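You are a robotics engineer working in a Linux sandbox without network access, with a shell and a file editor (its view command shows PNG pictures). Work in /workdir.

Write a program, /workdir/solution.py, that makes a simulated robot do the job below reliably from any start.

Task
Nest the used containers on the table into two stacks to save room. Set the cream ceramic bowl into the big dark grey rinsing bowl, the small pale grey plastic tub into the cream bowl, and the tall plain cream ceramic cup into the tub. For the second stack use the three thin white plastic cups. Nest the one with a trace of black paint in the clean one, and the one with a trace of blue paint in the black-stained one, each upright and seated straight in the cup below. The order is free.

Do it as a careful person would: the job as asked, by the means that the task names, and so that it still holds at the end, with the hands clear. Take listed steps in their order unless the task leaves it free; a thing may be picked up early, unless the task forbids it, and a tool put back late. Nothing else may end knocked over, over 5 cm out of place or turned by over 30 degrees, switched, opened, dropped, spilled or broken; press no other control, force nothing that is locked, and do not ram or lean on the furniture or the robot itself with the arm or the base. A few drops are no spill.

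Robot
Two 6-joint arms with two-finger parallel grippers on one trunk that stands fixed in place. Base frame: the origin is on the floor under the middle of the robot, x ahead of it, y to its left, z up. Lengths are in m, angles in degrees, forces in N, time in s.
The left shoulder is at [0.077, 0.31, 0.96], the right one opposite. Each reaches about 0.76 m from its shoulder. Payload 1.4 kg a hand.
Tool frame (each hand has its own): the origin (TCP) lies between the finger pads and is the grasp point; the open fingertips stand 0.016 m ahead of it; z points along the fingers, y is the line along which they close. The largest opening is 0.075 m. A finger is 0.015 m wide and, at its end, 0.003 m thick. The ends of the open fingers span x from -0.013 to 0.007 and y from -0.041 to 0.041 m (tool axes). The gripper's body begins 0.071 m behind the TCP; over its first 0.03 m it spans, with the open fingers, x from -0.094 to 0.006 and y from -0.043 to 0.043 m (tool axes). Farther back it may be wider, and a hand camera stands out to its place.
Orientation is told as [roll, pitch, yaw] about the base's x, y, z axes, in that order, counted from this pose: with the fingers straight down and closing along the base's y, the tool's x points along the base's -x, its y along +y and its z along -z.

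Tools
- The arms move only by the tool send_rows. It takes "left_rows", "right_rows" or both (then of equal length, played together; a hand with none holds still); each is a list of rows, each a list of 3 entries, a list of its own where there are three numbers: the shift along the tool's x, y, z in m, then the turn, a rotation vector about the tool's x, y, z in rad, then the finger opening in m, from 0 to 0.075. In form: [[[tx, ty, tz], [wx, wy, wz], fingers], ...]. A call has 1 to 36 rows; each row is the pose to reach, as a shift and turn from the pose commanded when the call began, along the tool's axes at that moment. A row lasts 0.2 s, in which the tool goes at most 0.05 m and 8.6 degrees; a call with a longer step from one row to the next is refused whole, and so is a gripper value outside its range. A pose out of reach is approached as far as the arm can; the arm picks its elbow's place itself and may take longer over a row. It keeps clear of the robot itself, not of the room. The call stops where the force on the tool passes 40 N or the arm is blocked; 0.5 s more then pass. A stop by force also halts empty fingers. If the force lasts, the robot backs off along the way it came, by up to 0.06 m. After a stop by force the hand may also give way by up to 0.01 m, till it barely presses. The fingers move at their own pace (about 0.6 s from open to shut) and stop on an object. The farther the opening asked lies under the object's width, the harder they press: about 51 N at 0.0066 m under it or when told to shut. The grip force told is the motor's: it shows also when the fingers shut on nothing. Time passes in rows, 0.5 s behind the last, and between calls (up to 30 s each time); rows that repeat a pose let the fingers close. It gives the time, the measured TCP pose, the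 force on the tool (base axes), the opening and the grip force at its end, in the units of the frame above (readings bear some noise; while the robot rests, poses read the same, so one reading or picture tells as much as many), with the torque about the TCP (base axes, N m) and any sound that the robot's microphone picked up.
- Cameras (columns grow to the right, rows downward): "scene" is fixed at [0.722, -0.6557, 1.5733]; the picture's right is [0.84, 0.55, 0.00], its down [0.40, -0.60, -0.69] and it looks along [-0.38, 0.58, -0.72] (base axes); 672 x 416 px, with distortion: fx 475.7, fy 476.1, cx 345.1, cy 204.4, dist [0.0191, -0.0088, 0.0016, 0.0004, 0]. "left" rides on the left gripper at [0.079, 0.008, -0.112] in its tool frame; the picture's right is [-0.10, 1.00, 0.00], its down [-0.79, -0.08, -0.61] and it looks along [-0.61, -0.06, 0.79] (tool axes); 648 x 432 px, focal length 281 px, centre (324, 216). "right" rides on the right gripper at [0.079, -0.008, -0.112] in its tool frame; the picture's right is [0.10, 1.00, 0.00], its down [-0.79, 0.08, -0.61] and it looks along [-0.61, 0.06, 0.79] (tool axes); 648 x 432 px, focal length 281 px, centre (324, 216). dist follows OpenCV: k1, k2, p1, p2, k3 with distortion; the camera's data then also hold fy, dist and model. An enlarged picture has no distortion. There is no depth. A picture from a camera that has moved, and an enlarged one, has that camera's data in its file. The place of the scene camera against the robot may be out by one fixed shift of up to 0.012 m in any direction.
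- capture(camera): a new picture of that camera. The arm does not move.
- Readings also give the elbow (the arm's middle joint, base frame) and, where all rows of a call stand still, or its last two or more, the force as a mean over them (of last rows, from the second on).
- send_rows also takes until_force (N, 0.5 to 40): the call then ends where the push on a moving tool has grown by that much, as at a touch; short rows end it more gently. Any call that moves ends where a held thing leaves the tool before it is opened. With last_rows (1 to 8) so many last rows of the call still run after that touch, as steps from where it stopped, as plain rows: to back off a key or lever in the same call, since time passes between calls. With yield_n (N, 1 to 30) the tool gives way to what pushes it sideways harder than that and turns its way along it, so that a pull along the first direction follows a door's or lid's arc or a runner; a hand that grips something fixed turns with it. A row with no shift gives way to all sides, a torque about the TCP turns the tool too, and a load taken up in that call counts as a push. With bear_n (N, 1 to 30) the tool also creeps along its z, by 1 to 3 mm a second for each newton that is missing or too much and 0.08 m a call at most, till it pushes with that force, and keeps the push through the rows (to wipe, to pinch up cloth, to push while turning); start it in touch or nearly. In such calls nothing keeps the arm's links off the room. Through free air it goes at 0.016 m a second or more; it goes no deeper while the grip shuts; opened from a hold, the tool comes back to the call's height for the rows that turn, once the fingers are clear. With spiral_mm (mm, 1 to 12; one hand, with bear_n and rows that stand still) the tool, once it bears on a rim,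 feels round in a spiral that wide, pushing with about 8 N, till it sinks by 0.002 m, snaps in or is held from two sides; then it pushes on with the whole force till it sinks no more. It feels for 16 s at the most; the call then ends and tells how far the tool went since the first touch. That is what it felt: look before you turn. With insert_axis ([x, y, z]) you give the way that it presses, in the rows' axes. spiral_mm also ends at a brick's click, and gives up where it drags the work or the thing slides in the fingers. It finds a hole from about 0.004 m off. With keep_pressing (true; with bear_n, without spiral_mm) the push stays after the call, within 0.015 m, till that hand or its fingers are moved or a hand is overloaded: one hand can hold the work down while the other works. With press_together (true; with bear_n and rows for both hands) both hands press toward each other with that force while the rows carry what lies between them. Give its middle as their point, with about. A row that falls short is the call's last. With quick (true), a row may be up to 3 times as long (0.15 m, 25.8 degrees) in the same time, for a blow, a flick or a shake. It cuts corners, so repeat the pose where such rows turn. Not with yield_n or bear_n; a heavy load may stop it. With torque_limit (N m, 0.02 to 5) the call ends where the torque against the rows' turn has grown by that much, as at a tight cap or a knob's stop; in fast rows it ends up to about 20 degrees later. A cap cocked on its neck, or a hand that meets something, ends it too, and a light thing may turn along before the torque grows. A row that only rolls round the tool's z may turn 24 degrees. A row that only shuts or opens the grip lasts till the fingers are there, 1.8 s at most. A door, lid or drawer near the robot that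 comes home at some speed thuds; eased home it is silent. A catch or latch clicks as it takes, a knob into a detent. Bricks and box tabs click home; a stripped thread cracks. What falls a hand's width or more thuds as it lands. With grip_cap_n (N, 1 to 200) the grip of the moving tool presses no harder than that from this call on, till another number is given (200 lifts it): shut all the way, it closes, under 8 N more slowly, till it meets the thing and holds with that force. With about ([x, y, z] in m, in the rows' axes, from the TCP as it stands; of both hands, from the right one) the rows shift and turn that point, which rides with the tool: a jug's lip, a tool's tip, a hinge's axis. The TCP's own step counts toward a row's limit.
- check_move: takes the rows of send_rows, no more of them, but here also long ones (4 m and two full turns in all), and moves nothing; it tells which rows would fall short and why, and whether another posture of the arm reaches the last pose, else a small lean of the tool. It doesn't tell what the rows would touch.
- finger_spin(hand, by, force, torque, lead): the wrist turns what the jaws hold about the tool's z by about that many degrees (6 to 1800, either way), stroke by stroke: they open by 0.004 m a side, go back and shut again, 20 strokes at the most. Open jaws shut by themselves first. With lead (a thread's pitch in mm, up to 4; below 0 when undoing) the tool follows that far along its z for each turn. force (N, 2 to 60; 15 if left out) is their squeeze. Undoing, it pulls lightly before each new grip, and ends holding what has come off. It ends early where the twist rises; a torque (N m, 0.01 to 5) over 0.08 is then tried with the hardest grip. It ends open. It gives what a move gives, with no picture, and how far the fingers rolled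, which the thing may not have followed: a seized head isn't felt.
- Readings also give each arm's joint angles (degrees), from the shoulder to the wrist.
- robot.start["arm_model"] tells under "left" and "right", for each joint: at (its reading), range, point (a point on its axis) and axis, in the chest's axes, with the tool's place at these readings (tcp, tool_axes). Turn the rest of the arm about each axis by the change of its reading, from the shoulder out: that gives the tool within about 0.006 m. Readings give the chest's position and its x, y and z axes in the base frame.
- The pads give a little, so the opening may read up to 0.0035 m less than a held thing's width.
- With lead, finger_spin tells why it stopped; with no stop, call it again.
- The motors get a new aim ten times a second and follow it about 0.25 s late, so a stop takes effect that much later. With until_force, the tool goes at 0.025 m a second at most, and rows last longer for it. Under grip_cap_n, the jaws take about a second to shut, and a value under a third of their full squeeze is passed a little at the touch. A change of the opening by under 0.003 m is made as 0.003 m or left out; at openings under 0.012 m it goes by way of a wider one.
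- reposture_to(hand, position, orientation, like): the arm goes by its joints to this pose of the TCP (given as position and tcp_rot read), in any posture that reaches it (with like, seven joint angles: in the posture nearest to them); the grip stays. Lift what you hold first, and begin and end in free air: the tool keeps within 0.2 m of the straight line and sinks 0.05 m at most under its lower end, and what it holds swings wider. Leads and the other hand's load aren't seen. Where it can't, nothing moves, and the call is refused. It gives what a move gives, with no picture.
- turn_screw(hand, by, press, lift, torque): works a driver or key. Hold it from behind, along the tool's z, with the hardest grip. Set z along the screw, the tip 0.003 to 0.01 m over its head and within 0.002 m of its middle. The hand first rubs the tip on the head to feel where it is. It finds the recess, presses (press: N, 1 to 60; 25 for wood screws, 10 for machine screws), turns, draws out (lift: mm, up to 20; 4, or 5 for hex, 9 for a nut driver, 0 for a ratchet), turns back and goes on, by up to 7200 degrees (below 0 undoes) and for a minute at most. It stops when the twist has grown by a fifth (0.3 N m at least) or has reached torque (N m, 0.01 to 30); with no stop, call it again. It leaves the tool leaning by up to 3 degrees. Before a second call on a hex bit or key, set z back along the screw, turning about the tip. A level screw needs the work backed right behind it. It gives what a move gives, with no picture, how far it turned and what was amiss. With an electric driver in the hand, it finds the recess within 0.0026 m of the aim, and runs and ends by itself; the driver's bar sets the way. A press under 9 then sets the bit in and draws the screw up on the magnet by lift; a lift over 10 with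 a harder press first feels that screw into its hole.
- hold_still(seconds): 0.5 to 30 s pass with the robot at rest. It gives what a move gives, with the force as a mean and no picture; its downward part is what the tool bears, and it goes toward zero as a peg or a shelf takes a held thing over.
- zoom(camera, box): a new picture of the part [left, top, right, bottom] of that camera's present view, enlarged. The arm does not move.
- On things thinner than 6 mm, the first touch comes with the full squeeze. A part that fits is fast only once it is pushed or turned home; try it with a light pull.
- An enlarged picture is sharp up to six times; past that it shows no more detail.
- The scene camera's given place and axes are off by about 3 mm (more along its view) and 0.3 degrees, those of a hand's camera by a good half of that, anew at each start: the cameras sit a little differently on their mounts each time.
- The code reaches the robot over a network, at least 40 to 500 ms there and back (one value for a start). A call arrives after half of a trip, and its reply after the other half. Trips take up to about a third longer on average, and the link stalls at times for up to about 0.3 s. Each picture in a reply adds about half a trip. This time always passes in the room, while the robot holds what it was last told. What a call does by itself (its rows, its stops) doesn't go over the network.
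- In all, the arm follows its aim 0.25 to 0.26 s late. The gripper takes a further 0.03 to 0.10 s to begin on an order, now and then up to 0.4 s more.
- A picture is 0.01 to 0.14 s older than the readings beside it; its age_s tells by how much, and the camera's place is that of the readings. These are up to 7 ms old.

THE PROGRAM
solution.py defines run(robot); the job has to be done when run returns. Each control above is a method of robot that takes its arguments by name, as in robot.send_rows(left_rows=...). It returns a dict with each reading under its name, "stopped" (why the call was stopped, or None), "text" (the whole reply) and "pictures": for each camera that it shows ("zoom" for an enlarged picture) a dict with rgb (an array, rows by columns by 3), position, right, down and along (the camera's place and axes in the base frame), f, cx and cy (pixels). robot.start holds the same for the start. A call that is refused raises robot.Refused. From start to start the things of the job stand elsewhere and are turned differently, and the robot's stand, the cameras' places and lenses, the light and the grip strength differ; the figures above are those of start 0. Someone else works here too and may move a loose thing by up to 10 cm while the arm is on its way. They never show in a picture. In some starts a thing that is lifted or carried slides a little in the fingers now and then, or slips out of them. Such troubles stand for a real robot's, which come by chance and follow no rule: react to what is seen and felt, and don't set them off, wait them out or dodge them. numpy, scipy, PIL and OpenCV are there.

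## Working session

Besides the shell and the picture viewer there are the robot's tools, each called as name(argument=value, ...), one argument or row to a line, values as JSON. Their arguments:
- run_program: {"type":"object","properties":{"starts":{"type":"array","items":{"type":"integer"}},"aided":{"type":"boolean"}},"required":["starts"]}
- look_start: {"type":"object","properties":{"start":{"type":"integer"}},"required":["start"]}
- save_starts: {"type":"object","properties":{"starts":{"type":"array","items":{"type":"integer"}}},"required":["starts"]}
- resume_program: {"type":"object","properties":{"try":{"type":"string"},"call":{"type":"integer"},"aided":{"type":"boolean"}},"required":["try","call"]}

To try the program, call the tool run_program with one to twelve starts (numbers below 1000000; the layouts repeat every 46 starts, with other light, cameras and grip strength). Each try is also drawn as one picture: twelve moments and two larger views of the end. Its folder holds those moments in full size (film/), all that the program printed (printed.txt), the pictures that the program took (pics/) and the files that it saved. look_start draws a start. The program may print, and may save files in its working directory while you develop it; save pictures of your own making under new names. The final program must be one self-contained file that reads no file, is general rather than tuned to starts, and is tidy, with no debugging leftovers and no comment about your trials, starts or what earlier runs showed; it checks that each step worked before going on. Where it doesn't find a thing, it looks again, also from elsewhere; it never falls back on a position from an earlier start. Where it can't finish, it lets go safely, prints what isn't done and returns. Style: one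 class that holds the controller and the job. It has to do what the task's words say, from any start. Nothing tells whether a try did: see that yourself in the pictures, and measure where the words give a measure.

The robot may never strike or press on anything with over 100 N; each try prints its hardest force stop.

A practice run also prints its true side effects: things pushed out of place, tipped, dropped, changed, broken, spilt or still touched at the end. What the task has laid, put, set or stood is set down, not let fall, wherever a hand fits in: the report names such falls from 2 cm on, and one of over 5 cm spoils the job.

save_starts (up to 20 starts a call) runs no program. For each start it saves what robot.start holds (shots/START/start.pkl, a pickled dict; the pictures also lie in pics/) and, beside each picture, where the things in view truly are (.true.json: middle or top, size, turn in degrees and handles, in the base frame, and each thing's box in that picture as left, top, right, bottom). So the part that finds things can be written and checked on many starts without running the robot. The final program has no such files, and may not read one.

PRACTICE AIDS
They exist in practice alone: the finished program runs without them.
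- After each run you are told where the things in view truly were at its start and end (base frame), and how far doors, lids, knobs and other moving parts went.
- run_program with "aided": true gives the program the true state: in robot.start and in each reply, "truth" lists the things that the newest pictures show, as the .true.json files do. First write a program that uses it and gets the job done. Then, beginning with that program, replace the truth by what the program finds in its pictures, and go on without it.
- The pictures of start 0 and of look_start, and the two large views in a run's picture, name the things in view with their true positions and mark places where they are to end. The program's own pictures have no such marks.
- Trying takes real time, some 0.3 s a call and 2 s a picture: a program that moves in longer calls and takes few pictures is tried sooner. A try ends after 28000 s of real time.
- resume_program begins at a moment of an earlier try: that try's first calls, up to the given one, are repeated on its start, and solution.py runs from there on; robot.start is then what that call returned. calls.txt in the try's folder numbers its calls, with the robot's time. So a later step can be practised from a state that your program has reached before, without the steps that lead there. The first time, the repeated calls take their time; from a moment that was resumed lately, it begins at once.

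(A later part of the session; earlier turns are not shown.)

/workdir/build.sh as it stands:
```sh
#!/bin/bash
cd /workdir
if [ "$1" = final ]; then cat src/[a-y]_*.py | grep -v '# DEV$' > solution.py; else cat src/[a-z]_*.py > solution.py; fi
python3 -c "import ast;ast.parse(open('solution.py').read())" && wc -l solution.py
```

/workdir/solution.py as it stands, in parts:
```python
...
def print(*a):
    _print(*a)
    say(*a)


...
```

```bash
cd /workdir && sed -n 271,510p src/f_job.py
```

```text
        def hover():
            for _ in range(4):
                go_to(depth + 0.008, 3)
                look_again()
                if np.linalg.norm(miss(0.0)[:2]) < play and miss(depth)[2] > 0:
                    break

        def sinks(patience):
            strained = np.zeros(3)
            for rise in np.arange(0.008, depth + step, step)[::-1]:
                strained += go_to(min(rise, miss(0.0)[2]), 2)
                if np.linalg.norm(strained) > patience and miss(rise)[2] > 0.002:
                    return False
            return True

        if not self.is_inside(thing, host):
            if goal(0.0)[2, 2] > -np.cos(np.radians(38)):
                self.travel(arm, self.stand_back(arm, goal(depth + 0.028)))
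                look_again()
            self.travel(arm, goal(depth + 0.028))
            look_again()
            go_to(depth + 0.015, 2)
            look_again()
            bias = 0.7 * self.cross_check(thing, host)
            self.note("bias", arm, bias)  # DEV
            hover()
        for patience in (0.016, 0.022, 0.03):
            if sinks(patience):
                break
            self.note("caught", arm, miss(0.0))  # DEV
            hover()
        else:
            raise Setback(f"the {thing.name} catches on the {host.name}")
        self.look(arm)
        self.touch_down(arm, self.seat(thing, host)[2, 3])
        self.let_go(arm)
        thing.host = host
        self.inspect(thing, self.look(arm))

    def touch_down(self, arm, height):
        """Lower the load in short steps till it stands, with its rim at about this height."""
        stalls, left = 0, arm.load.pose[2, 3] - height
        while left > -0.004 and stalls < (1 if left < 0.003 else 3):
            before = left
            self.follow(arm, [shifted(self.tool(arm), -0.003 * UP)], GENTLE)
            left = arm.load.pose[2, 3] - height
            stalls = stalls + 1 if before - left < 0.0018 else 0
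            self.note("touch", arm, [before - left, left])  # DEV

    def let_go(self, arm):
        """Open as far as there is room, and draw the fingers off along the wall."""
        thing, tool, width = arm.load, self.tool(arm), self.width(arm)
        others = self.standing_things()
        gap = next((gap for gap in RELEASE_GAPS if clearance(apply(tool, both_fingers(width + gap)), others) > 0.003),
                   RELEASE_GAPS[-1])
        arm.load = None
        self.open_to(arm, width + gap)
        self.note_load_change(arm)
        clear = self.within_reach(arm, shifted(tool, (thing.shape.pinch + 0.02) * up_the_wall(thing, tool)))
        self.follow(arm, [clear], GENTLE)
        self.follow(arm, [shifted(clear, 0.005 * UP - 0.06 * clear[:3, 2])], CAREFUL)

    def put_down(self, arm, pose=None):
        """Set the load on the table: in a given pose, or else near where it was taken from."""
        thing = arm.load
        if pose is None:
            poses, costs = self.free_spots(thing, arm.origin[:3, 3], 0.15, [arm])
            pose = poses[costs.argmin()] if len(poses) else stood_up(arm.origin, thing.shape, arm.origin[:3, 3] + UP)
        tool_for = self.carrying_poses(arm, pose) or (lambda place: shifted(self.tool(arm), place - thing.pose[:3, 3]))
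        self.travel(arm, self.within_reach(arm, tool_for(pose[:3, 3] + 0.04 * UP)))
        self.look(arm)
        for rise in (0.02, 0.008):
            self.follow(arm, [self.within_reach(arm, tool_for(pose[:3, 3] + rise * UP))], GENTLE)
        self.leave_standing(arm)

    def drag(self, arm, pose):
        """Draw the load to a pose, just over the table, and leave it there."""
        tool, way = self.tool(arm), (pose - arm.load.pose)[:3, 3] * [1, 1, 0]
        self.follow(arm, [shifted(tool, share * way + 0.008 * UP) for share in (0.2, 1.0)], GENTLE)
        self.leave_standing(arm)

    def leave_standing(self, arm):
        thing = arm.load
        self.touch_down(arm, TABLE + thing.shape.height)
        self.let_go(arm)
        thing.pose = stood_up(thing.pose, thing.shape, thing.pose[:3, 3] + UP)
        self.confirm(arm, thing)

    # -------------------------------------------------------------------------------------------- the job

    def inspect(self, thing, view):
        """Check that a thing sits in its host, from more sides where in doubt; if it doesn't, it is to be set anew."""
        seen = False
        for around in (None, 0, 35):
            if around is not None:
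                view = self.look_at(thing.pose[:3, 3], distance=0.22, steepest=35, around=around)
            if view and self.measure(view, thing, doubt_of(0.004, [4, 4, 0.1])):
                seen = True
                self.note("seat", self.arms[0], np.r_[apply(inverse(thing.host.pose), foot_of(thing)) + UP * thing.host.shape.height, lean_of(thing.pose) / 1000, view.measure_result.support / 10])  # DEV
                if self.is_seated(thing, thing.host):
                    return self.line_up(thing)
        if not seen:
            self.give_up_place(thing, "isn't where it was set")
        thing.host = None
        raise Setback(f"the {thing.name} doesn't sit straight")

    def line_up(self, thing):
        """Nested cups share their axis, so the top one tells where the light ones under it have been dragged."""
        if thing.kind == "cup":
            for cup in self.stack_of(self.base_of(thing)):
                cup.pose = frame([*foot_of(thing)[:2], cup.pose[2, 3]])

    def name_cups(self):
        """Tell the plastic cups apart by what lies on their floors."""
        cups = [thing for thing in self.things if thing.kind == "cup"]
        for (steepest, roll), cup in product(((20, 105), (20, -105), (5, -105), (30, 105)), cups):
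            paints = [paint_of(other) for other in cups]
            if paints.count("black") == paints.count("blue") == 1:
                break
            in_doubt = cup.name == "cup" and (paint_of(cup) in (None, "clean") or paints.count(paint_of(cup)) > 1)
            if in_doubt and cup in self.standing_things() and self.stack_of(cup) == [cup] and not is_fallen(cup):
                view = self.look_at(cup.pose[:3, 3], distance=0.27, steepest=steepest, roll=roll)
                for other in cups:
                    seen = view and other in self.standing_things() and self.check_place(view, other)
                    if seen:
                        other.marks = other.marks + floor_marks(view, other, self.things)
                    elif seen is False and other is cup:
                        self.give_up_place(self.base_of(cup), "is no longer where it was")
        paints = [paint_of(cup) for cup in cups]
        unseen = {"clean", "black", "blue"} - set(paints)
        for cup, paint in zip(cups, paints):
            paint = next(iter(unseen)) if paint is None and len(unseen) == 1 else paint
            cup.name = f"{paint} cup" if paint and paints.count(paint) < 2 else "cup"
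        if any(cup.name == "cup" for cup in cups):
            raise Setback("the plastic cups can't be told apart")

    def advance(self, thing, host):
        """Do the next step toward having a thing in its host."""
        for arm in self.arms:
            if arm.load is thing:
                return self.place(arm, host)
            if arm.load:
                return self.put_down(arm)
        if self.chart is None:
            self.chart = table_chart(self.whole_scene, self.things)
        plan = self.plan_step(thing, host)
        if np.isinf(plan.cost):
            raise Setback(f"the {thing.name} can't be taken to the {host.name}: no arm reaches")
        if not plan.arm.tied:
            return self.tie(plan.arm)
        fallen = is_fallen(thing)
        self.grasp(plan)
        self.stopovers[plan.thing] += plan.spot is not None
        if plan.drags:
            return self.drag(plan.arm, plan.spot)
        inside = self.is_inside(thing, host)
        # A plastic cup may be wedged in its host and take it along, so it is only eased.
        eased = inside and thing.kind == "cup" and not fallen
        self.rise(plan.arm, 0.015 if eased else 0.035)
        if (inside or fallen) and not eased:
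            self.lift_clear(plan.arm)
        self.look(plan.arm)
        return None if plan.spot is None else self.put_down(plan.arm, plan.spot)

    def lift_clear(self, arm):
        """Take a hand straight up, out of what it or its load may be in."""
        lowest = lowest_of(arm.load) if arm.load else self.tool(arm)[2, 3] - 0.02
        tops = [t.pose[2, 3] for t in self.standing_things() + sum(self.lost, [])
                if np.linalg.norm((t.pose - self.tool(arm))[:2, 3]) < t.shape.radius + 0.1]
        wanted = max(tops, default=TABLE) + 0.025 - lowest
        if wanted > 0.005:
            self.rise(arm, wanted)

    def open_steps(self):
        """The steps that are still to do, as names of a thing and its host."""
        named = {thing.name: thing for thing in self.things}
        return [(guest, host) for guest, host in self.job
                if guest not in named or host not in named or named[guest].host is not named[host]]

    def final_check(self):
        self.clear_the_view()
        for thing in self.standing_things():
            if thing.host and self.stack_of(thing) == [thing]:
                view = self.close_up_of(thing.host)
                if not (view and self.check_place(view, thing)):
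                    view = self.look_at(thing.pose[:3, 3])
                    if view and self.check_place(view, thing) is False:
                        self.give_up_place(self.base_of(thing), "is no longer where it was")
                self.inspect(thing, view)

    def next_step(self, failures):
        """A thing and its host that are ready to be joined; None if there is no such pair."""
        named, steps = {thing.name: thing for thing in self.things}, self.open_steps()
        return next(((named[guest], named[host]) for guest, host in steps if guest in named and host in named
                     and failures[named[guest]] < 8 and all(host != other for other, _ in steps)), None)

    def attempt(self, action, *arguments):
        """Do something that may go wrong; tell whether it went well."""
        try:
            action(*arguments)
            return True
        except (Setback, self.robot.Refused) as trouble:
            print(f"Setback: {trouble}.")
            return False

    def run(self):
        self.attempt(self.survey)
        failures = Counter()
        while sum(failures.values()) < 30:
            step = self.next_step(failures)
            if self.lost and not self.searched:
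                topic, done = "search", self.attempt(self.find_lost)
            elif any(thing.name == "cup" for thing in self.things) and failures["naming"] < 2:
                topic, done = "naming", self.attempt(self.name_cups)
                if done:
                    self.choose_order()
            elif step:
                topic, done = step[0], self.attempt(self.advance, *step)
            elif self.attempt(self.final_check):
                break
            else:
                topic, done = "check", False
            if not done:
                failures[topic] += 1
                for arm in self.arms:
                    self.attempt(self.lift_clear, arm)
        for arm in self.arms:
            for _ in range(2):
                if arm.load:
                    self.attempt(self.put_down, arm)
            if not arm.parked:
                self.attempt(self.park, arm)
        for guest, host in self.open_steps():
            print(f"Not done: the {guest} isn't in the {host}.")


def run(robot):
    Nester(robot).run()
```

```bash
cd /workdir && ./build.sh final && awk 'length>120 {print FNR": "length}' solution.py; grep -n "DEV\|say(\|self.note(\|truth\|open(" solution.py; python3 -m pyflakes solution.py 2>&1 | head; python3 - <<'E'
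import ast,re
s=open('solution.py').read()
t=ast.parse(s)
names=[n.name for n in ast.walk(t) if isinstance(n,(ast.FunctionDef,ast.ClassDef))]
for n in t.body:
    if isinstance(n,ast.Assign):
        for x in ast.walk(n.targets[0]):
            if isinstance(x,ast.Name): names.append(x.id)
    if isinstance(n,(ast.Import,ast.ImportFrom)):
        names+= [a.asname or a.name for a in n.names]
for n in names:
    if len(re.findall(r'\b'+n+r'\b',s))<2: print('unused',n)
# unused locals
for f in ast.walk(t):
    if isinstance(f,ast.FunctionDef):
        st={x.id for x in ast.walk(f) if isinstance(x,ast.Name) and isinstance(x.ctx,ast.Store)}|{a.arg for a in f.args.args}
        ld={x.id for x in ast.walk(f) if isinstance(x,ast.Name) and isinstance(x.ctx,ast.Load)}
        u=st-ld-{'_','self'}
        if u: print(f.name,u)
E
cp solution.py final_v4.py; rm -rf src_v4; cp -r src src_v4; free -m
```

```text
1833 solution.py
python3.13: No module named pyflakes
               total        used        free      shared  buff/cache   available
Mem:            3984         386        3424          13         408        3598
Swap:              0           0           0
```

run_program(
  starts=[35,36,37,38,39],
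)

```text
start 35: the program ran to its end; ended at 411 s after 265 calls; force stops 0; side effects: none; picture: runs/047_start35/film.png
truly, at the start (base frame, m): blank bowl middle [0.424, 0.393, 0.778], turned -172.0 degrees; grey rinsing bowl middle [0.485, 0.048, 0.782], turned 85.0 degrees; shard tub middle [0.58, 0.25, 0.78], turned -90.0 degrees; blank cup middle [0.732, -0.147, 0.795], turned 8.0 degrees; black paint cup middle [0.398, -0.297, 0.778], turned -178.0 degrees; mixing cup middle [0.521, -0.124, 0.778], turned 103.0 degrees; blue paint cup middle [0.54, -0.234, 0.778], turned -6.0 degrees; kitchen scale tare button middle [0.668, 0.219, 0.769], slid to -0.0 (shut 0.0, open 0.002)
truly, at the end (base frame, m): blank bowl middle [0.486, 0.041, 0.789], turned 128.0 degrees; grey rinsing bowl middle [0.487, 0.048, 0.782], turned 84.0 degrees; shard tub middle [0.487, 0.042, 0.807], turned -130.0 degrees; blank cup middle [0.486, 0.042, 0.825], turned 35.0 degrees; black paint cup middle [0.522, -0.121, 0.809], turned -158.0 degrees; mixing cup middle [0.522, -0.121, 0.778], turned 102.0 degrees; blue paint cup middle [0.521, -0.121, 0.841], turned 3.0 degrees; blank tile middle [0.45, -0.6, 0.754], turned -90.0 degrees
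truly, parts that move: kitchen scale tare button slides from 0 (shut) to 2 (open) mm: -0 at the start, -0 to -0 on the way, -0 at the end; lilac turntable turns from 0 (shut) to 360 (open) degrees: -0 at the start, -0 to -0 on the way, -0 at the end
Setback: the tub is no longer where it was.

start 36: the program ran to its end; ended at 367 s after 265 calls; force stops 0; side effects: none; picture: runs/047_start36/film.png
truly, at the start (base frame, m): blank bowl middle [0.376, 0.23, 0.778], turned -171.0 degrees; grey rinsing bowl middle [0.451, -0.016, 0.782], turned 84.0 degrees; shard tub middle [0.53, 0.2, 0.78], turned -90.0 degrees; blank cup middle [0.634, -0.129, 0.795], turned -81.0 degrees; black paint cup middle [0.296, -0.173, 0.778], turned 166.0 degrees; mixing cup middle [0.416, -0.241, 0.778], turned 80.0 degrees; blue paint cup middle [0.449, -0.389, 0.778], turned -21.0 degrees; kitchen scale tare button middle [0.618, 0.169, 0.769], slid to -0.0 (shut 0.0, open 0.002); wooden stirring stick middle [0.65, 0.11, 0.754], turned 0.0 degrees
truly, at the end (base frame, m): blank bowl middle [0.452, -0.013, 0.788], turned -167.0 degrees; grey rinsing bowl middle [0.452, -0.015, 0.782], turned 85.0 degrees; shard tub middle [0.452, -0.014, 0.806], turned -122.0 degrees; blank cup middle [0.452, -0.014, 0.825], turned -82.0 degrees; black paint cup middle [0.417, -0.24, 0.81], turned 116.0 degrees; mixing cup middle [0.417, -0.24, 0.778], turned 80.0 degrees; blue paint cup middle [0.417, -0.24, 0.841], turned -5.0 degrees; blank tile middle [0.4, -0.65, 0.754], turned -90.0 degrees; blank tile middle [0.4, -0.78, 0.754], turned -90.0 degrees
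truly, parts that move: kitchen scale tare button slides from 0 (shut) to 2 (open) mm: -0 at the start, -0 to -0 on the way, -0 at the end; lilac turntable turns from 0 (shut) to 360 (open) degrees: -0 at the start, -0 to -0 on the way, -0 at the end
Setback: the tub is no longer where it was.
Setback: the mug slipped out of the fingers.

start 37: the program ran to its end; ended at 291 s after 230 calls; force stops 0; side effects: none; picture: runs/047_start37/film.png
truly, at the start (base frame, m): blank bowl middle [0.394, 0.249, 0.778], turned -116.0 degrees; grey rinsing bowl middle [0.46, 0.024, 0.782], turned 170.0 degrees; shard tub middle [0.58, 0.25, 0.78], turned -90.0 degrees; blank cup middle [0.638, 0.048, 0.795], turned -89.0 degrees; black paint cup middle [0.402, -0.31, 0.778], turned -71.0 degrees; mixing cup middle [0.416, -0.202, 0.778], turned -160.0 degrees; blue paint cup middle [0.554, -0.325, 0.778], turned -43.0 degrees
truly, at the end (base frame, m): blank bowl middle [0.46, 0.021, 0.788], turned -169.0 degrees; grey rinsing bowl middle [0.461, 0.021, 0.782], turned 170.0 degrees; shard tub middle [0.459, 0.021, 0.805], turned -119.0 degrees; blank cup middle [0.459, 0.021, 0.824], turned -88.0 degrees; black paint cup middle [0.418, -0.201, 0.809], turned -55.0 degrees; mixing cup middle [0.418, -0.201, 0.778], turned -161.0 degrees; blue paint cup middle [0.418, -0.201, 0.841], turned -31.0 degrees; blank tile middle [0.45, -0.6, 0.754], turned -90.0 degrees
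truly, parts that move: lilac turntable turns from 0 (shut) to 360 (open) degrees: -0 at the start, -0 to -0 on the way, -0 at the end; kitchen scale tare button slides from 0 (shut) to 2 (open) mm: -0 at the start, -0 to -0 on the way, -0 at the end

start 38: the program ran to its end; ended at 423 s after 286 calls; force stops 0; side effects: none; picture: runs/047_start38/film.png
truly, at the start (base frame, m): blank bowl middle [0.298, 0.17, 0.778], turned -141.0 degrees; grey rinsing bowl middle [0.554, -0.049, 0.782], turned 47.0 degrees; shard tub middle [0.481, 0.198, 0.78], turned -45.0 degrees; blank cup middle [0.78, 0.168, 0.795], turned -18.0 degrees; black paint cup middle [0.757, -0.327, 0.778], turned -88.0 degrees; mixing cup middle [0.627, -0.185, 0.778], turned -136.0 degrees; blue paint cup middle [0.78, -0.176, 0.778], turned 81.0 degrees; kitchen scale tare button middle [0.565, 0.238, 0.769], slid to -0.0 (shut 0.0, open 0.002); rubber stamp middle [0.346, 0.46, 0.789], turned -45.0 degrees; kitchen scale middle [0.58, 0.339, 0.759], turned -41.0 degrees; wooden stirring stick middle [0.629, 0.219, 0.754], turned 45.0 degrees
truly, at the end (base frame, m): blank bowl middle [0.556, -0.05, 0.785], turned 151.0 degrees; grey rinsing bowl middle [0.557, -0.05, 0.782], turned 48.0 degrees; shard tub middle [0.558, -0.051, 0.802], turned -40.0 degrees; blank cup middle [0.557, -0.05, 0.821], turned -56.0 degrees; black paint cup middle [0.634, -0.176, 0.809], turned -61.0 degrees; mixing cup middle [0.634, -0.176, 0.778], turned -137.0 degrees; blue paint cup middle [0.634, -0.176, 0.841], turned 146.0 degrees; rubber stamp middle [0.346, 0.46, 0.789], turned -45.0 degrees; order ticket middle [0.431, 0.544, 0.751], its own corners [[0.356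, 0.528, 0.75], [0.423, 0.468, 0.75], [0.507, 0.561, 0.75], [0.44, 0.621, 0.75]], 100% lying open
truly, parts that move: kitchen scale tare button slides from 0 (shut) to 2 (open) mm: -0 at the start, -0 to -0 on the way, -0 at the end; lilac turntable turns from 0 (shut) to 360 (open) degrees: -0 at the start, -0 to -0 on the way, -0 at the end
Setback: the bowl is no longer where it was.

start 39: the program ran to its end; ended at 353 s after 219 calls; force stops 0; side effects: none; picture: runs/047_start39/film.png
truly, at the start (base frame, m): blank bowl middle [0.352, 0.15, 0.778], turned 8.0 degrees; grey rinsing bowl middle [0.417, -0.151, 0.782], turned 8.0 degrees; shard tub middle [0.53, 0.05, 0.78], turned -90.0 degrees; blank cup middle [0.738, -0.191, 0.795], turned -6.0 degrees; black paint cup middle [0.3, -0.43, 0.778], turned 66.0 degrees; mixing cup middle [0.437, -0.311, 0.778], turned 104.0 degrees; blue paint cup middle [0.412, -0.498, 0.778], turned -112.0 degrees; kitchen scale tare button middle [0.618, 0.019, 0.769], slid to -0.0 (shut 0.0, open 0.002)
truly, at the end (base frame, m): blank bowl middle [0.423, -0.15, 0.79], turned -1.0 degrees; grey rinsing bowl middle [0.421, -0.15, 0.782], turned 8.0 degrees; shard tub middle [0.424, -0.149, 0.807], turned -101.0 degrees; blank cup middle [0.423, -0.15, 0.826], turned 14.0 degrees; black paint cup middle [0.439, -0.312, 0.809], turned 123.0 degrees; mixing cup middle [0.439, -0.312, 0.778], turned 104.0 degrees; blue paint cup middle [0.439, -0.312, 0.841], turned -83.0 degrees; blank tile middle [0.4, -0.8, 0.754], turned -90.0 degrees
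truly, parts that move: kitchen scale tare button slides from 0 (shut) to 2 (open) mm: -0 at the start, -0 to -0 on the way, -0 at the end; lilac turntable turns from 0 (shut) to 360 (open) degrees: -0 at the start, -0 to -0 on the way, -0 at the end
```

View /workdir/runs/047_start36/film.png

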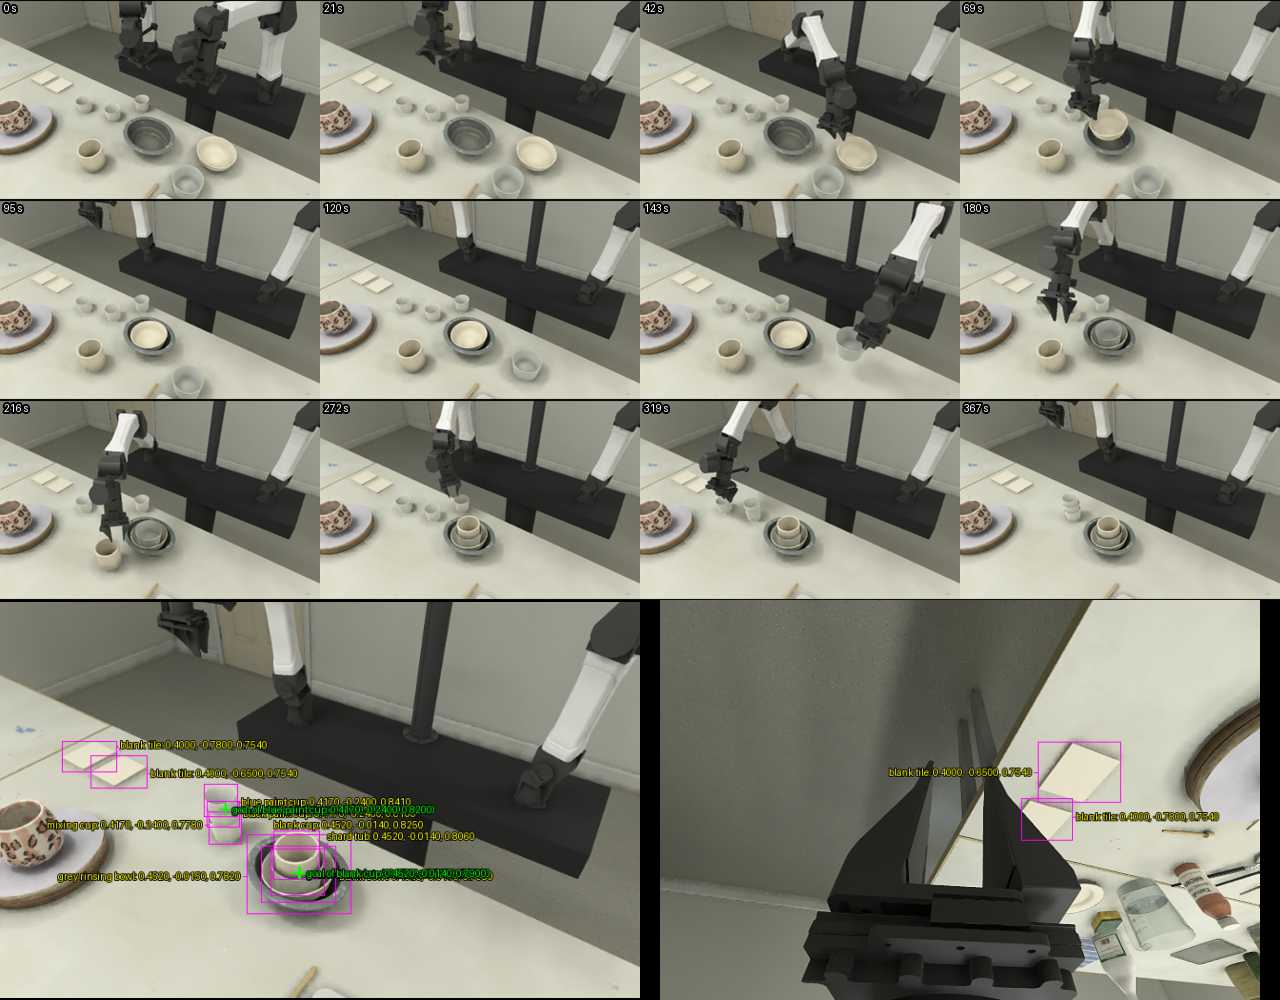

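View /workdir/runs/047_start38/film.png

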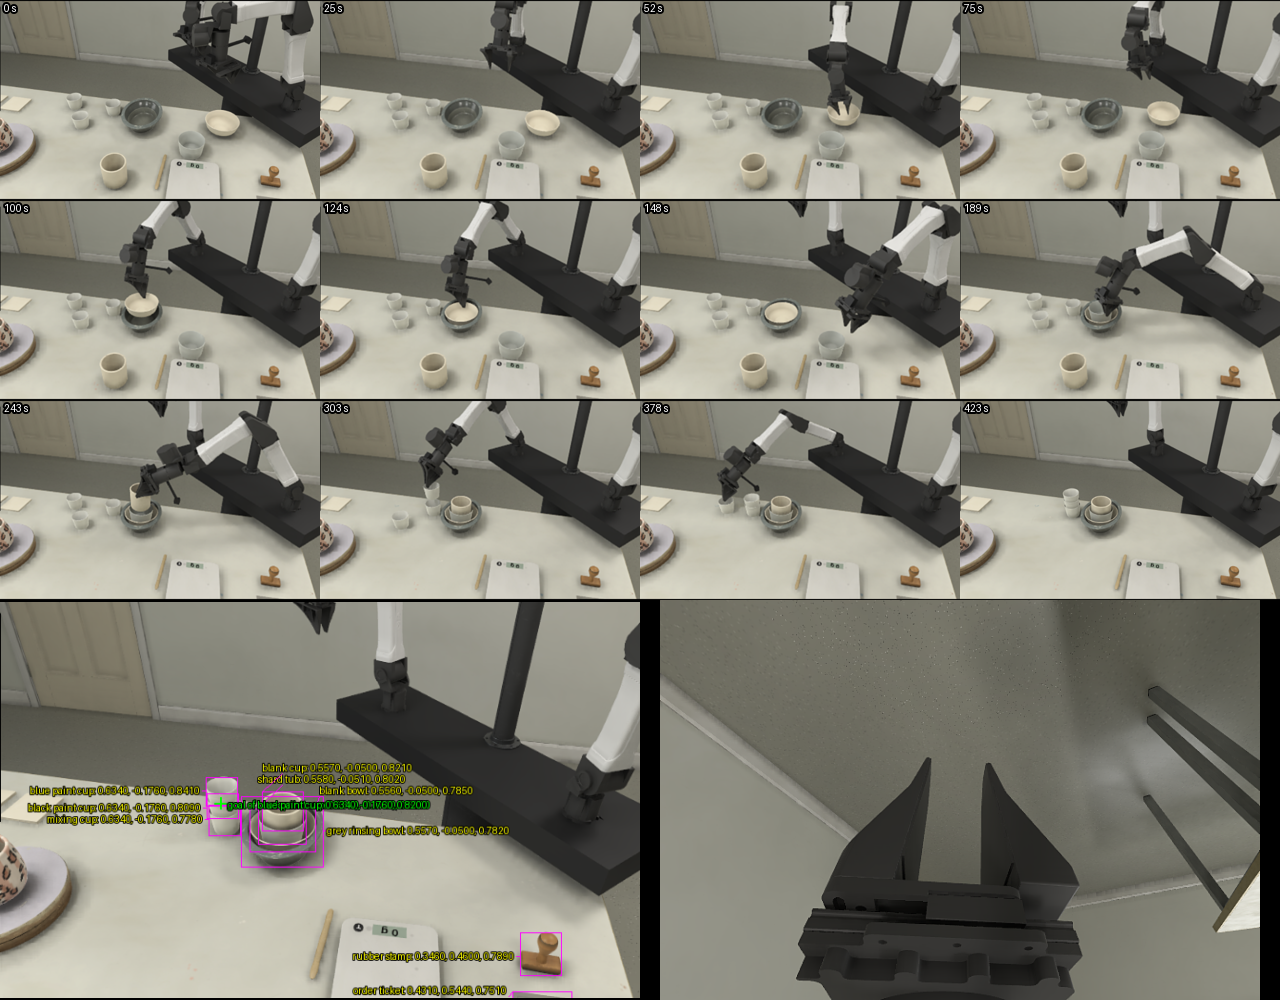

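```bash
cd /workdir; ls runs/047_start35 runs/047_start35/film; for k in 35 36 37 38 39; do echo == $k; cat runs/047_start$k/printed.txt; done
```

```text
runs/047_start35:
calls.txt
film
film.png
pics
printed.txt
solution.py

runs/047_start35/film:
00_0s.png
01_23s.png
02_35s.png
03_61s.png
04_88s.png
05_112s.png
06_148s.png
07_184s.png
08_235s.png
09_293s.png
10_363s.png
11_411s.png
== 35
Setback: the tub is no longer where it was.
== 36
Setback: the tub is no longer where it was.
Setback: the mug slipped out of the fingers.
== 37
== 38
Setback: the bowl is no longer where it was.
== 39
```

run_program(
  starts=[40,41,42,43,44,45],
)

```text
start 40: the program ran to its end; ended at 338 s after 260 calls; force stops 0; side effects: none; picture: runs/048_start40/film.png
truly, at the start (base frame, m): blank bowl middle [0.382, 0.544, 0.778], turned 112.0 degrees; grey rinsing bowl middle [0.416, 0.216, 0.782], turned 84.0 degrees; shard tub middle [0.58, 0.4, 0.78], turned -90.0 degrees; blank cup middle [0.753, 0.151, 0.795], turned -157.0 degrees; black paint cup middle [0.366, -0.032, 0.778], turned -56.0 degrees; mixing cup middle [0.53, 0.034, 0.778], turned 175.0 degrees; blue paint cup middle [0.525, -0.171, 0.778], turned 143.0 degrees; blank tile middle [0.45, -0.45, 0.754], turned -90.0 degrees; blank tile middle [0.45, -0.58, 0.754], turned -90.0 degrees; leopard spotted pot middle [0.747, -0.287, 0.845], turned -90.0 degrees; lilac turntable middle [0.739, -0.304, 0.782], turned to -0.0 degrees (shut 0.0, open 360.0); banding wheel middle [0.739, -0.304, 0.761], turned -90.0 degrees
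truly, at the end (base frame, m): blank bowl middle [0.418, 0.219, 0.785], turned 33.0 degrees; grey rinsing bowl middle [0.417, 0.218, 0.782], turned 84.0 degrees; shard tub middle [0.419, 0.218, 0.802], turned -116.0 degrees; blank cup middle [0.418, 0.218, 0.821], turned -149.0 degrees; black paint cup middle [0.536, 0.035, 0.81], turned -41.0 degrees; mixing cup middle [0.536, 0.035, 0.778], turned 175.0 degrees; blue paint cup middle [0.536, 0.035, 0.841], turned 163.0 degrees; blank tile middle [0.45, -0.58, 0.754], turned -90.0 degrees; blank tile middle [0.45, -0.45, 0.754], turned -90.0 degrees
truly, parts that move: lilac turntable turns from 0 (shut) to 360 (open) degrees: -0 at the start, -0 to -0 on the way, -0 at the end; kitchen scale tare button slides from 0 (shut) to 2 (open) mm: -0 at the start, -0 to -0 on the way, -0 at the end

start 41: the program ran to its end; ended at 283 s after 231 calls; force stops 0; side effects: none; picture: runs/048_start41/film.png
truly, at the start (base frame, m): blank bowl middle [0.392, 0.309, 0.778], turned 166.0 degrees; grey rinsing bowl middle [0.465, -0.045, 0.782], turned -170.0 degrees; shard tub middle [0.58, 0.2, 0.78], turned -90.0 degrees; blank cup middle [0.736, -0.15, 0.795], turned 9.0 degrees; black paint cup middle [0.441, -0.283, 0.778], turned 23.0 degrees; mixing cup middle [0.558, -0.227, 0.778], turned -180.0 degrees; blue paint cup middle [0.543, -0.324, 0.778], turned -165.0 degrees; kitchen scale tare button middle [0.668, 0.169, 0.769], slid to -0.0 (shut 0.0, open 0.002)
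truly, at the end (base frame, m): blank bowl middle [0.463, -0.046, 0.79], turned 123.0 degrees; grey rinsing bowl middle [0.465, -0.046, 0.782], turned -170.0 degrees; shard tub middle [0.462, -0.045, 0.807], turned -133.0 degrees; blank cup middle [0.462, -0.046, 0.826], turned 52.0 degrees; black paint cup middle [0.561, -0.225, 0.809], turned 27.0 degrees; mixing cup middle [0.561, -0.225, 0.778], turned -178.0 degrees; blue paint cup middle [0.561, -0.224, 0.841], turned -157.0 degrees; blank tile middle [0.45, -0.65, 0.754], turned -90.0 degrees
truly, parts that move: kitchen scale tare button slides from 0 (shut) to 2 (open) mm: -0 at the start, -0 to -0 on the way, -0 at the end; lilac turntable turns from 0 (shut) to 360 (open) degrees: -0 at the start, -0 to -0 on the way, -0 at the end

start 42: the program ran to its end; ended at 293 s after 224 calls; force stops 0; side effects: none; picture: runs/048_start42/film.png
truly, at the start (base frame, m): blank bowl middle [0.42, 0.231, 0.778], turned 82.0 degrees; grey rinsing bowl middle [0.415, -0.078, 0.782], turned 142.0 degrees; shard tub middle [0.58, 0.15, 0.78], turned -90.0 degrees; blank cup middle [0.678, -0.263, 0.795], turned -164.0 degrees; black paint cup middle [0.356, -0.405, 0.778], turned -22.0 degrees; mixing cup middle [0.524, -0.322, 0.778], turned -71.0 degrees; blue paint cup middle [0.473, -0.433, 0.778], turned -54.0 degrees
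truly, at the end (base frame, m): blank bowl middle [0.417, -0.08, 0.789], turned 7.0 degrees; grey rinsing bowl middle [0.415, -0.079, 0.782], turned 142.0 degrees; shard tub middle [0.417, -0.082, 0.806], turned -115.0 degrees; blank cup middle [0.417, -0.08, 0.825], turned -137.0 degrees; black paint cup middle [0.525, -0.321, 0.81], turned -8.0 degrees; mixing cup middle [0.525, -0.321, 0.778], turned -73.0 degrees; blue paint cup middle [0.525, -0.321, 0.841], turned -32.0 degrees; blank tile middle [0.45, -0.7, 0.754], turned -90.0 degrees
truly, parts that move: kitchen scale tare button slides from 0 (shut) to 2 (open) mm: -0 at the start, -0 to -0 on the way, -0 at the end; lilac turntable turns from 0 (shut) to 360 (open) degrees: -0 at the start, -0 to -0 on the way, -0 at the end

start 43: the program ran to its end; ended at 364 s after 219 calls; force stops 0; side effects: none; picture: runs/048_start43/film.png
truly, at the start (base frame, m): blank bowl middle [0.405, 0.25, 0.778], turned 15.0 degrees; grey rinsing bowl middle [0.44, 0.001, 0.782], turned 29.0 degrees; shard tub middle [0.58, 0.2, 0.78], turned -90.0 degrees; blank cup middle [0.763, -0.156, 0.795], turned -34.0 degrees; black paint cup middle [0.439, -0.329, 0.778], turned -123.0 degrees; mixing cup middle [0.529, -0.22, 0.778], turned -136.0 degrees; blue paint cup middle [0.569, -0.317, 0.778], turned 179.0 degrees
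truly, at the end (base frame, m): blank bowl middle [0.44, 0.0, 0.785], turned 4.0 degrees; grey rinsing bowl middle [0.44, 0.001, 0.782], turned 30.0 degrees; shard tub middle [0.441, 0.001, 0.802], turned -118.0 degrees; blank cup middle [0.44, 0.001, 0.821], turned -2.0 degrees; black paint cup middle [0.529, -0.22, 0.809], turned -112.0 degrees; mixing cup middle [0.53, -0.22, 0.778], turned -138.0 degrees; blue paint cup middle [0.529, -0.22, 0.84], turned -170.0 degrees; blank tile middle [0.45, -0.65, 0.754], turned -90.0 degrees
truly, parts that move: kitchen scale tare button slides from 0 (shut) to 2 (open) mm: -0 at the start, -0 to -0 on the way, -0 at the end; lilac turntable turns from 0 (shut) to 360 (open) degrees: -0 at the start, -0 to -0 on the way, -0 at the end

start 44: the program ran to its end; ended at 347 s after 231 calls; force stops 0; side effects: none; picture: runs/048_start44/film.png
truly, at the start (base frame, m): blank bowl middle [0.378, 0.261, 0.778], turned -7.0 degrees; grey rinsing bowl middle [0.452, -0.046, 0.782], turned 179.0 degrees; shard tub middle [0.58, 0.15, 0.78], turned -90.0 degrees; blank cup middle [0.694, -0.237, 0.795], turned 53.0 degrees; black paint cup middle [0.448, -0.333, 0.778], turned -19.0 degrees; mixing cup middle [0.48, -0.221, 0.778], turned 44.0 degrees; blue paint cup middle [0.54, -0.46, 0.778], turned -13.0 degrees
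truly, at the end (base frame, m): blank bowl middle [0.452, -0.05, 0.79], turned -67.0 degrees; grey rinsing bowl middle [0.452, -0.05, 0.782], turned 180.0 degrees; shard tub middle [0.452, -0.05, 0.807], turned -116.0 degrees; blank cup middle [0.452, -0.049, 0.826], turned 84.0 degrees; black paint cup middle [0.482, -0.219, 0.809], turned -5.0 degrees; mixing cup middle [0.482, -0.219, 0.778], turned 43.0 degrees; blue paint cup middle [0.482, -0.218, 0.841], turned 13.0 degrees; blank tile middle [0.45, -0.7, 0.754], turned -90.0 degrees
truly, parts that move: kitchen scale tare button slides from 0 (shut) to 2 (open) mm: -0 at the start, -0 to -0 on the way, -0 at the end; lilac turntable turns from 0 (shut) to 360 (open) degrees: -0 at the start, -0 to -0 on the way, -0 at the end

start 45: the program ran to its end; ended at 298 s after 240 calls; force stops 0; side effects: none; picture: runs/048_start45/film.png
truly, at the start (base frame, m): blank bowl middle [0.474, 0.341, 0.778], turned -92.0 degrees; grey rinsing bowl middle [0.404, 0.077, 0.782], turned -78.0 degrees; shard tub middle [0.58, 0.2, 0.78], turned -90.0 degrees; blank cup middle [0.743, -0.059, 0.795], turned 48.0 degrees; black paint cup middle [0.355, -0.241, 0.778], turned 36.0 degrees; mixing cup middle [0.508, -0.167, 0.778], turned 2.0 degrees; blue paint cup middle [0.51, -0.28, 0.778], turned -117.0 degrees
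truly, at the end (base frame, m): blank bowl middle [0.407, 0.076, 0.79], turned -123.0 degrees; grey rinsing bowl middle [0.407, 0.076, 0.782], turned -80.0 degrees; shard tub middle [0.408, 0.079, 0.807], turned -112.0 degrees; blank cup middle [0.407, 0.079, 0.826], turned 74.0 degrees; black paint cup middle [0.508, -0.166, 0.81], turned 39.0 degrees; mixing cup middle [0.508, -0.166, 0.778], turned 2.0 degrees; blue paint cup middle [0.508, -0.166, 0.843], turned -103.0 degrees; blank tile middle [0.45, -0.65, 0.754], turned -90.0 degrees
truly, parts that move: kitchen scale tare button slides from 0 (shut) to 2 (open) mm: -0 at the start, -0 to -0 on the way, -0 at the end; lilac turntable turns from 0 (shut) to 360 (open) degrees: -0 at the start, -0 to -0 on the way, -0 at the end
```

```bash
cd /workdir && cat mont.py | head -20; ls runs/048_start40/film; python3 - <<'E'
import glob
from PIL import Image, ImageDraw
fs=sorted(glob.glob('runs/047_start*/film/11_*.png'))+sorted(glob.glob('runs/048_start*/film/11_*.png'))
ims=[Image.open(f).convert('RGB') for f in fs]
print([i.size for i in ims])
w,h=480,297
M=Image.new('RGB',(3*w,4*h))
for k,(f,i) in enumerate(zip(fs,ims)):
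    t=i.resize((w,h),Image.LANCZOS); ImageDraw.Draw(t).text((4,h-14),f.split('/')[1],fill=(255,0,0))
    M.paste(t,((k%3)*w,(k//3)*h))
M.save('pics/ends_v4.png')
E
```

```text
import sys, cv2, numpy as np
def mont(files, out, cols=2, scale=1.0, label=True):
    ims=[]
    for f in files:
        im=cv2.imread(f) if isinstance(f,str) else f
        im=cv2.resize(im,(int(672*scale),int(432*scale)),interpolation=cv2.INTER_AREA) if False else im
        c=np.zeros((432,672,3),np.uint8); h,w=im.shape[:2]
        if h>432 or w>672:
            k=min(432/h,672/w); im=cv2.resize(im,None,fx=k,fy=k,interpolation=cv2.INTER_AREA); h,w=im.shape[:2]
        c[:h,:w]=im
        if scale!=1: c=cv2.resize(c,None,fx=scale,fy=scale,interpolation=cv2.INTER_AREA)
        if label and isinstance(f,str): cv2.putText(c,'/'.join(f.split('/')[-3:]).replace('/pics','')[-34:],(3,14),0,0.45,(0,255,255),1)
        ims.append(c)
    while len(ims)%cols: ims.append(np.zeros_like(ims[0]))
    cv2.imwrite(out,np.vstack([np.hstack(ims[i:i+cols]) for i in range(0,len(ims),cols)]))
if __name__=='__main__':
    mont(sys.argv[4:],sys.argv[1],int(sys.argv[2]),float(sys.argv[3]))
00_0s.png
01_17s.png
02_36s.png
03_63s.png
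04_84s.png
05_106s.png
06_125s.png
07_157s.png
08_202s.png
09_252s.png
10_297s.png
11_338s.png
[(640, 400), (640, 400), (640, 400), (640, 400), (640, 400), (640, 400), (640, 400), (640, 400), (640, 400), (640, 400), (640, 400)]
```

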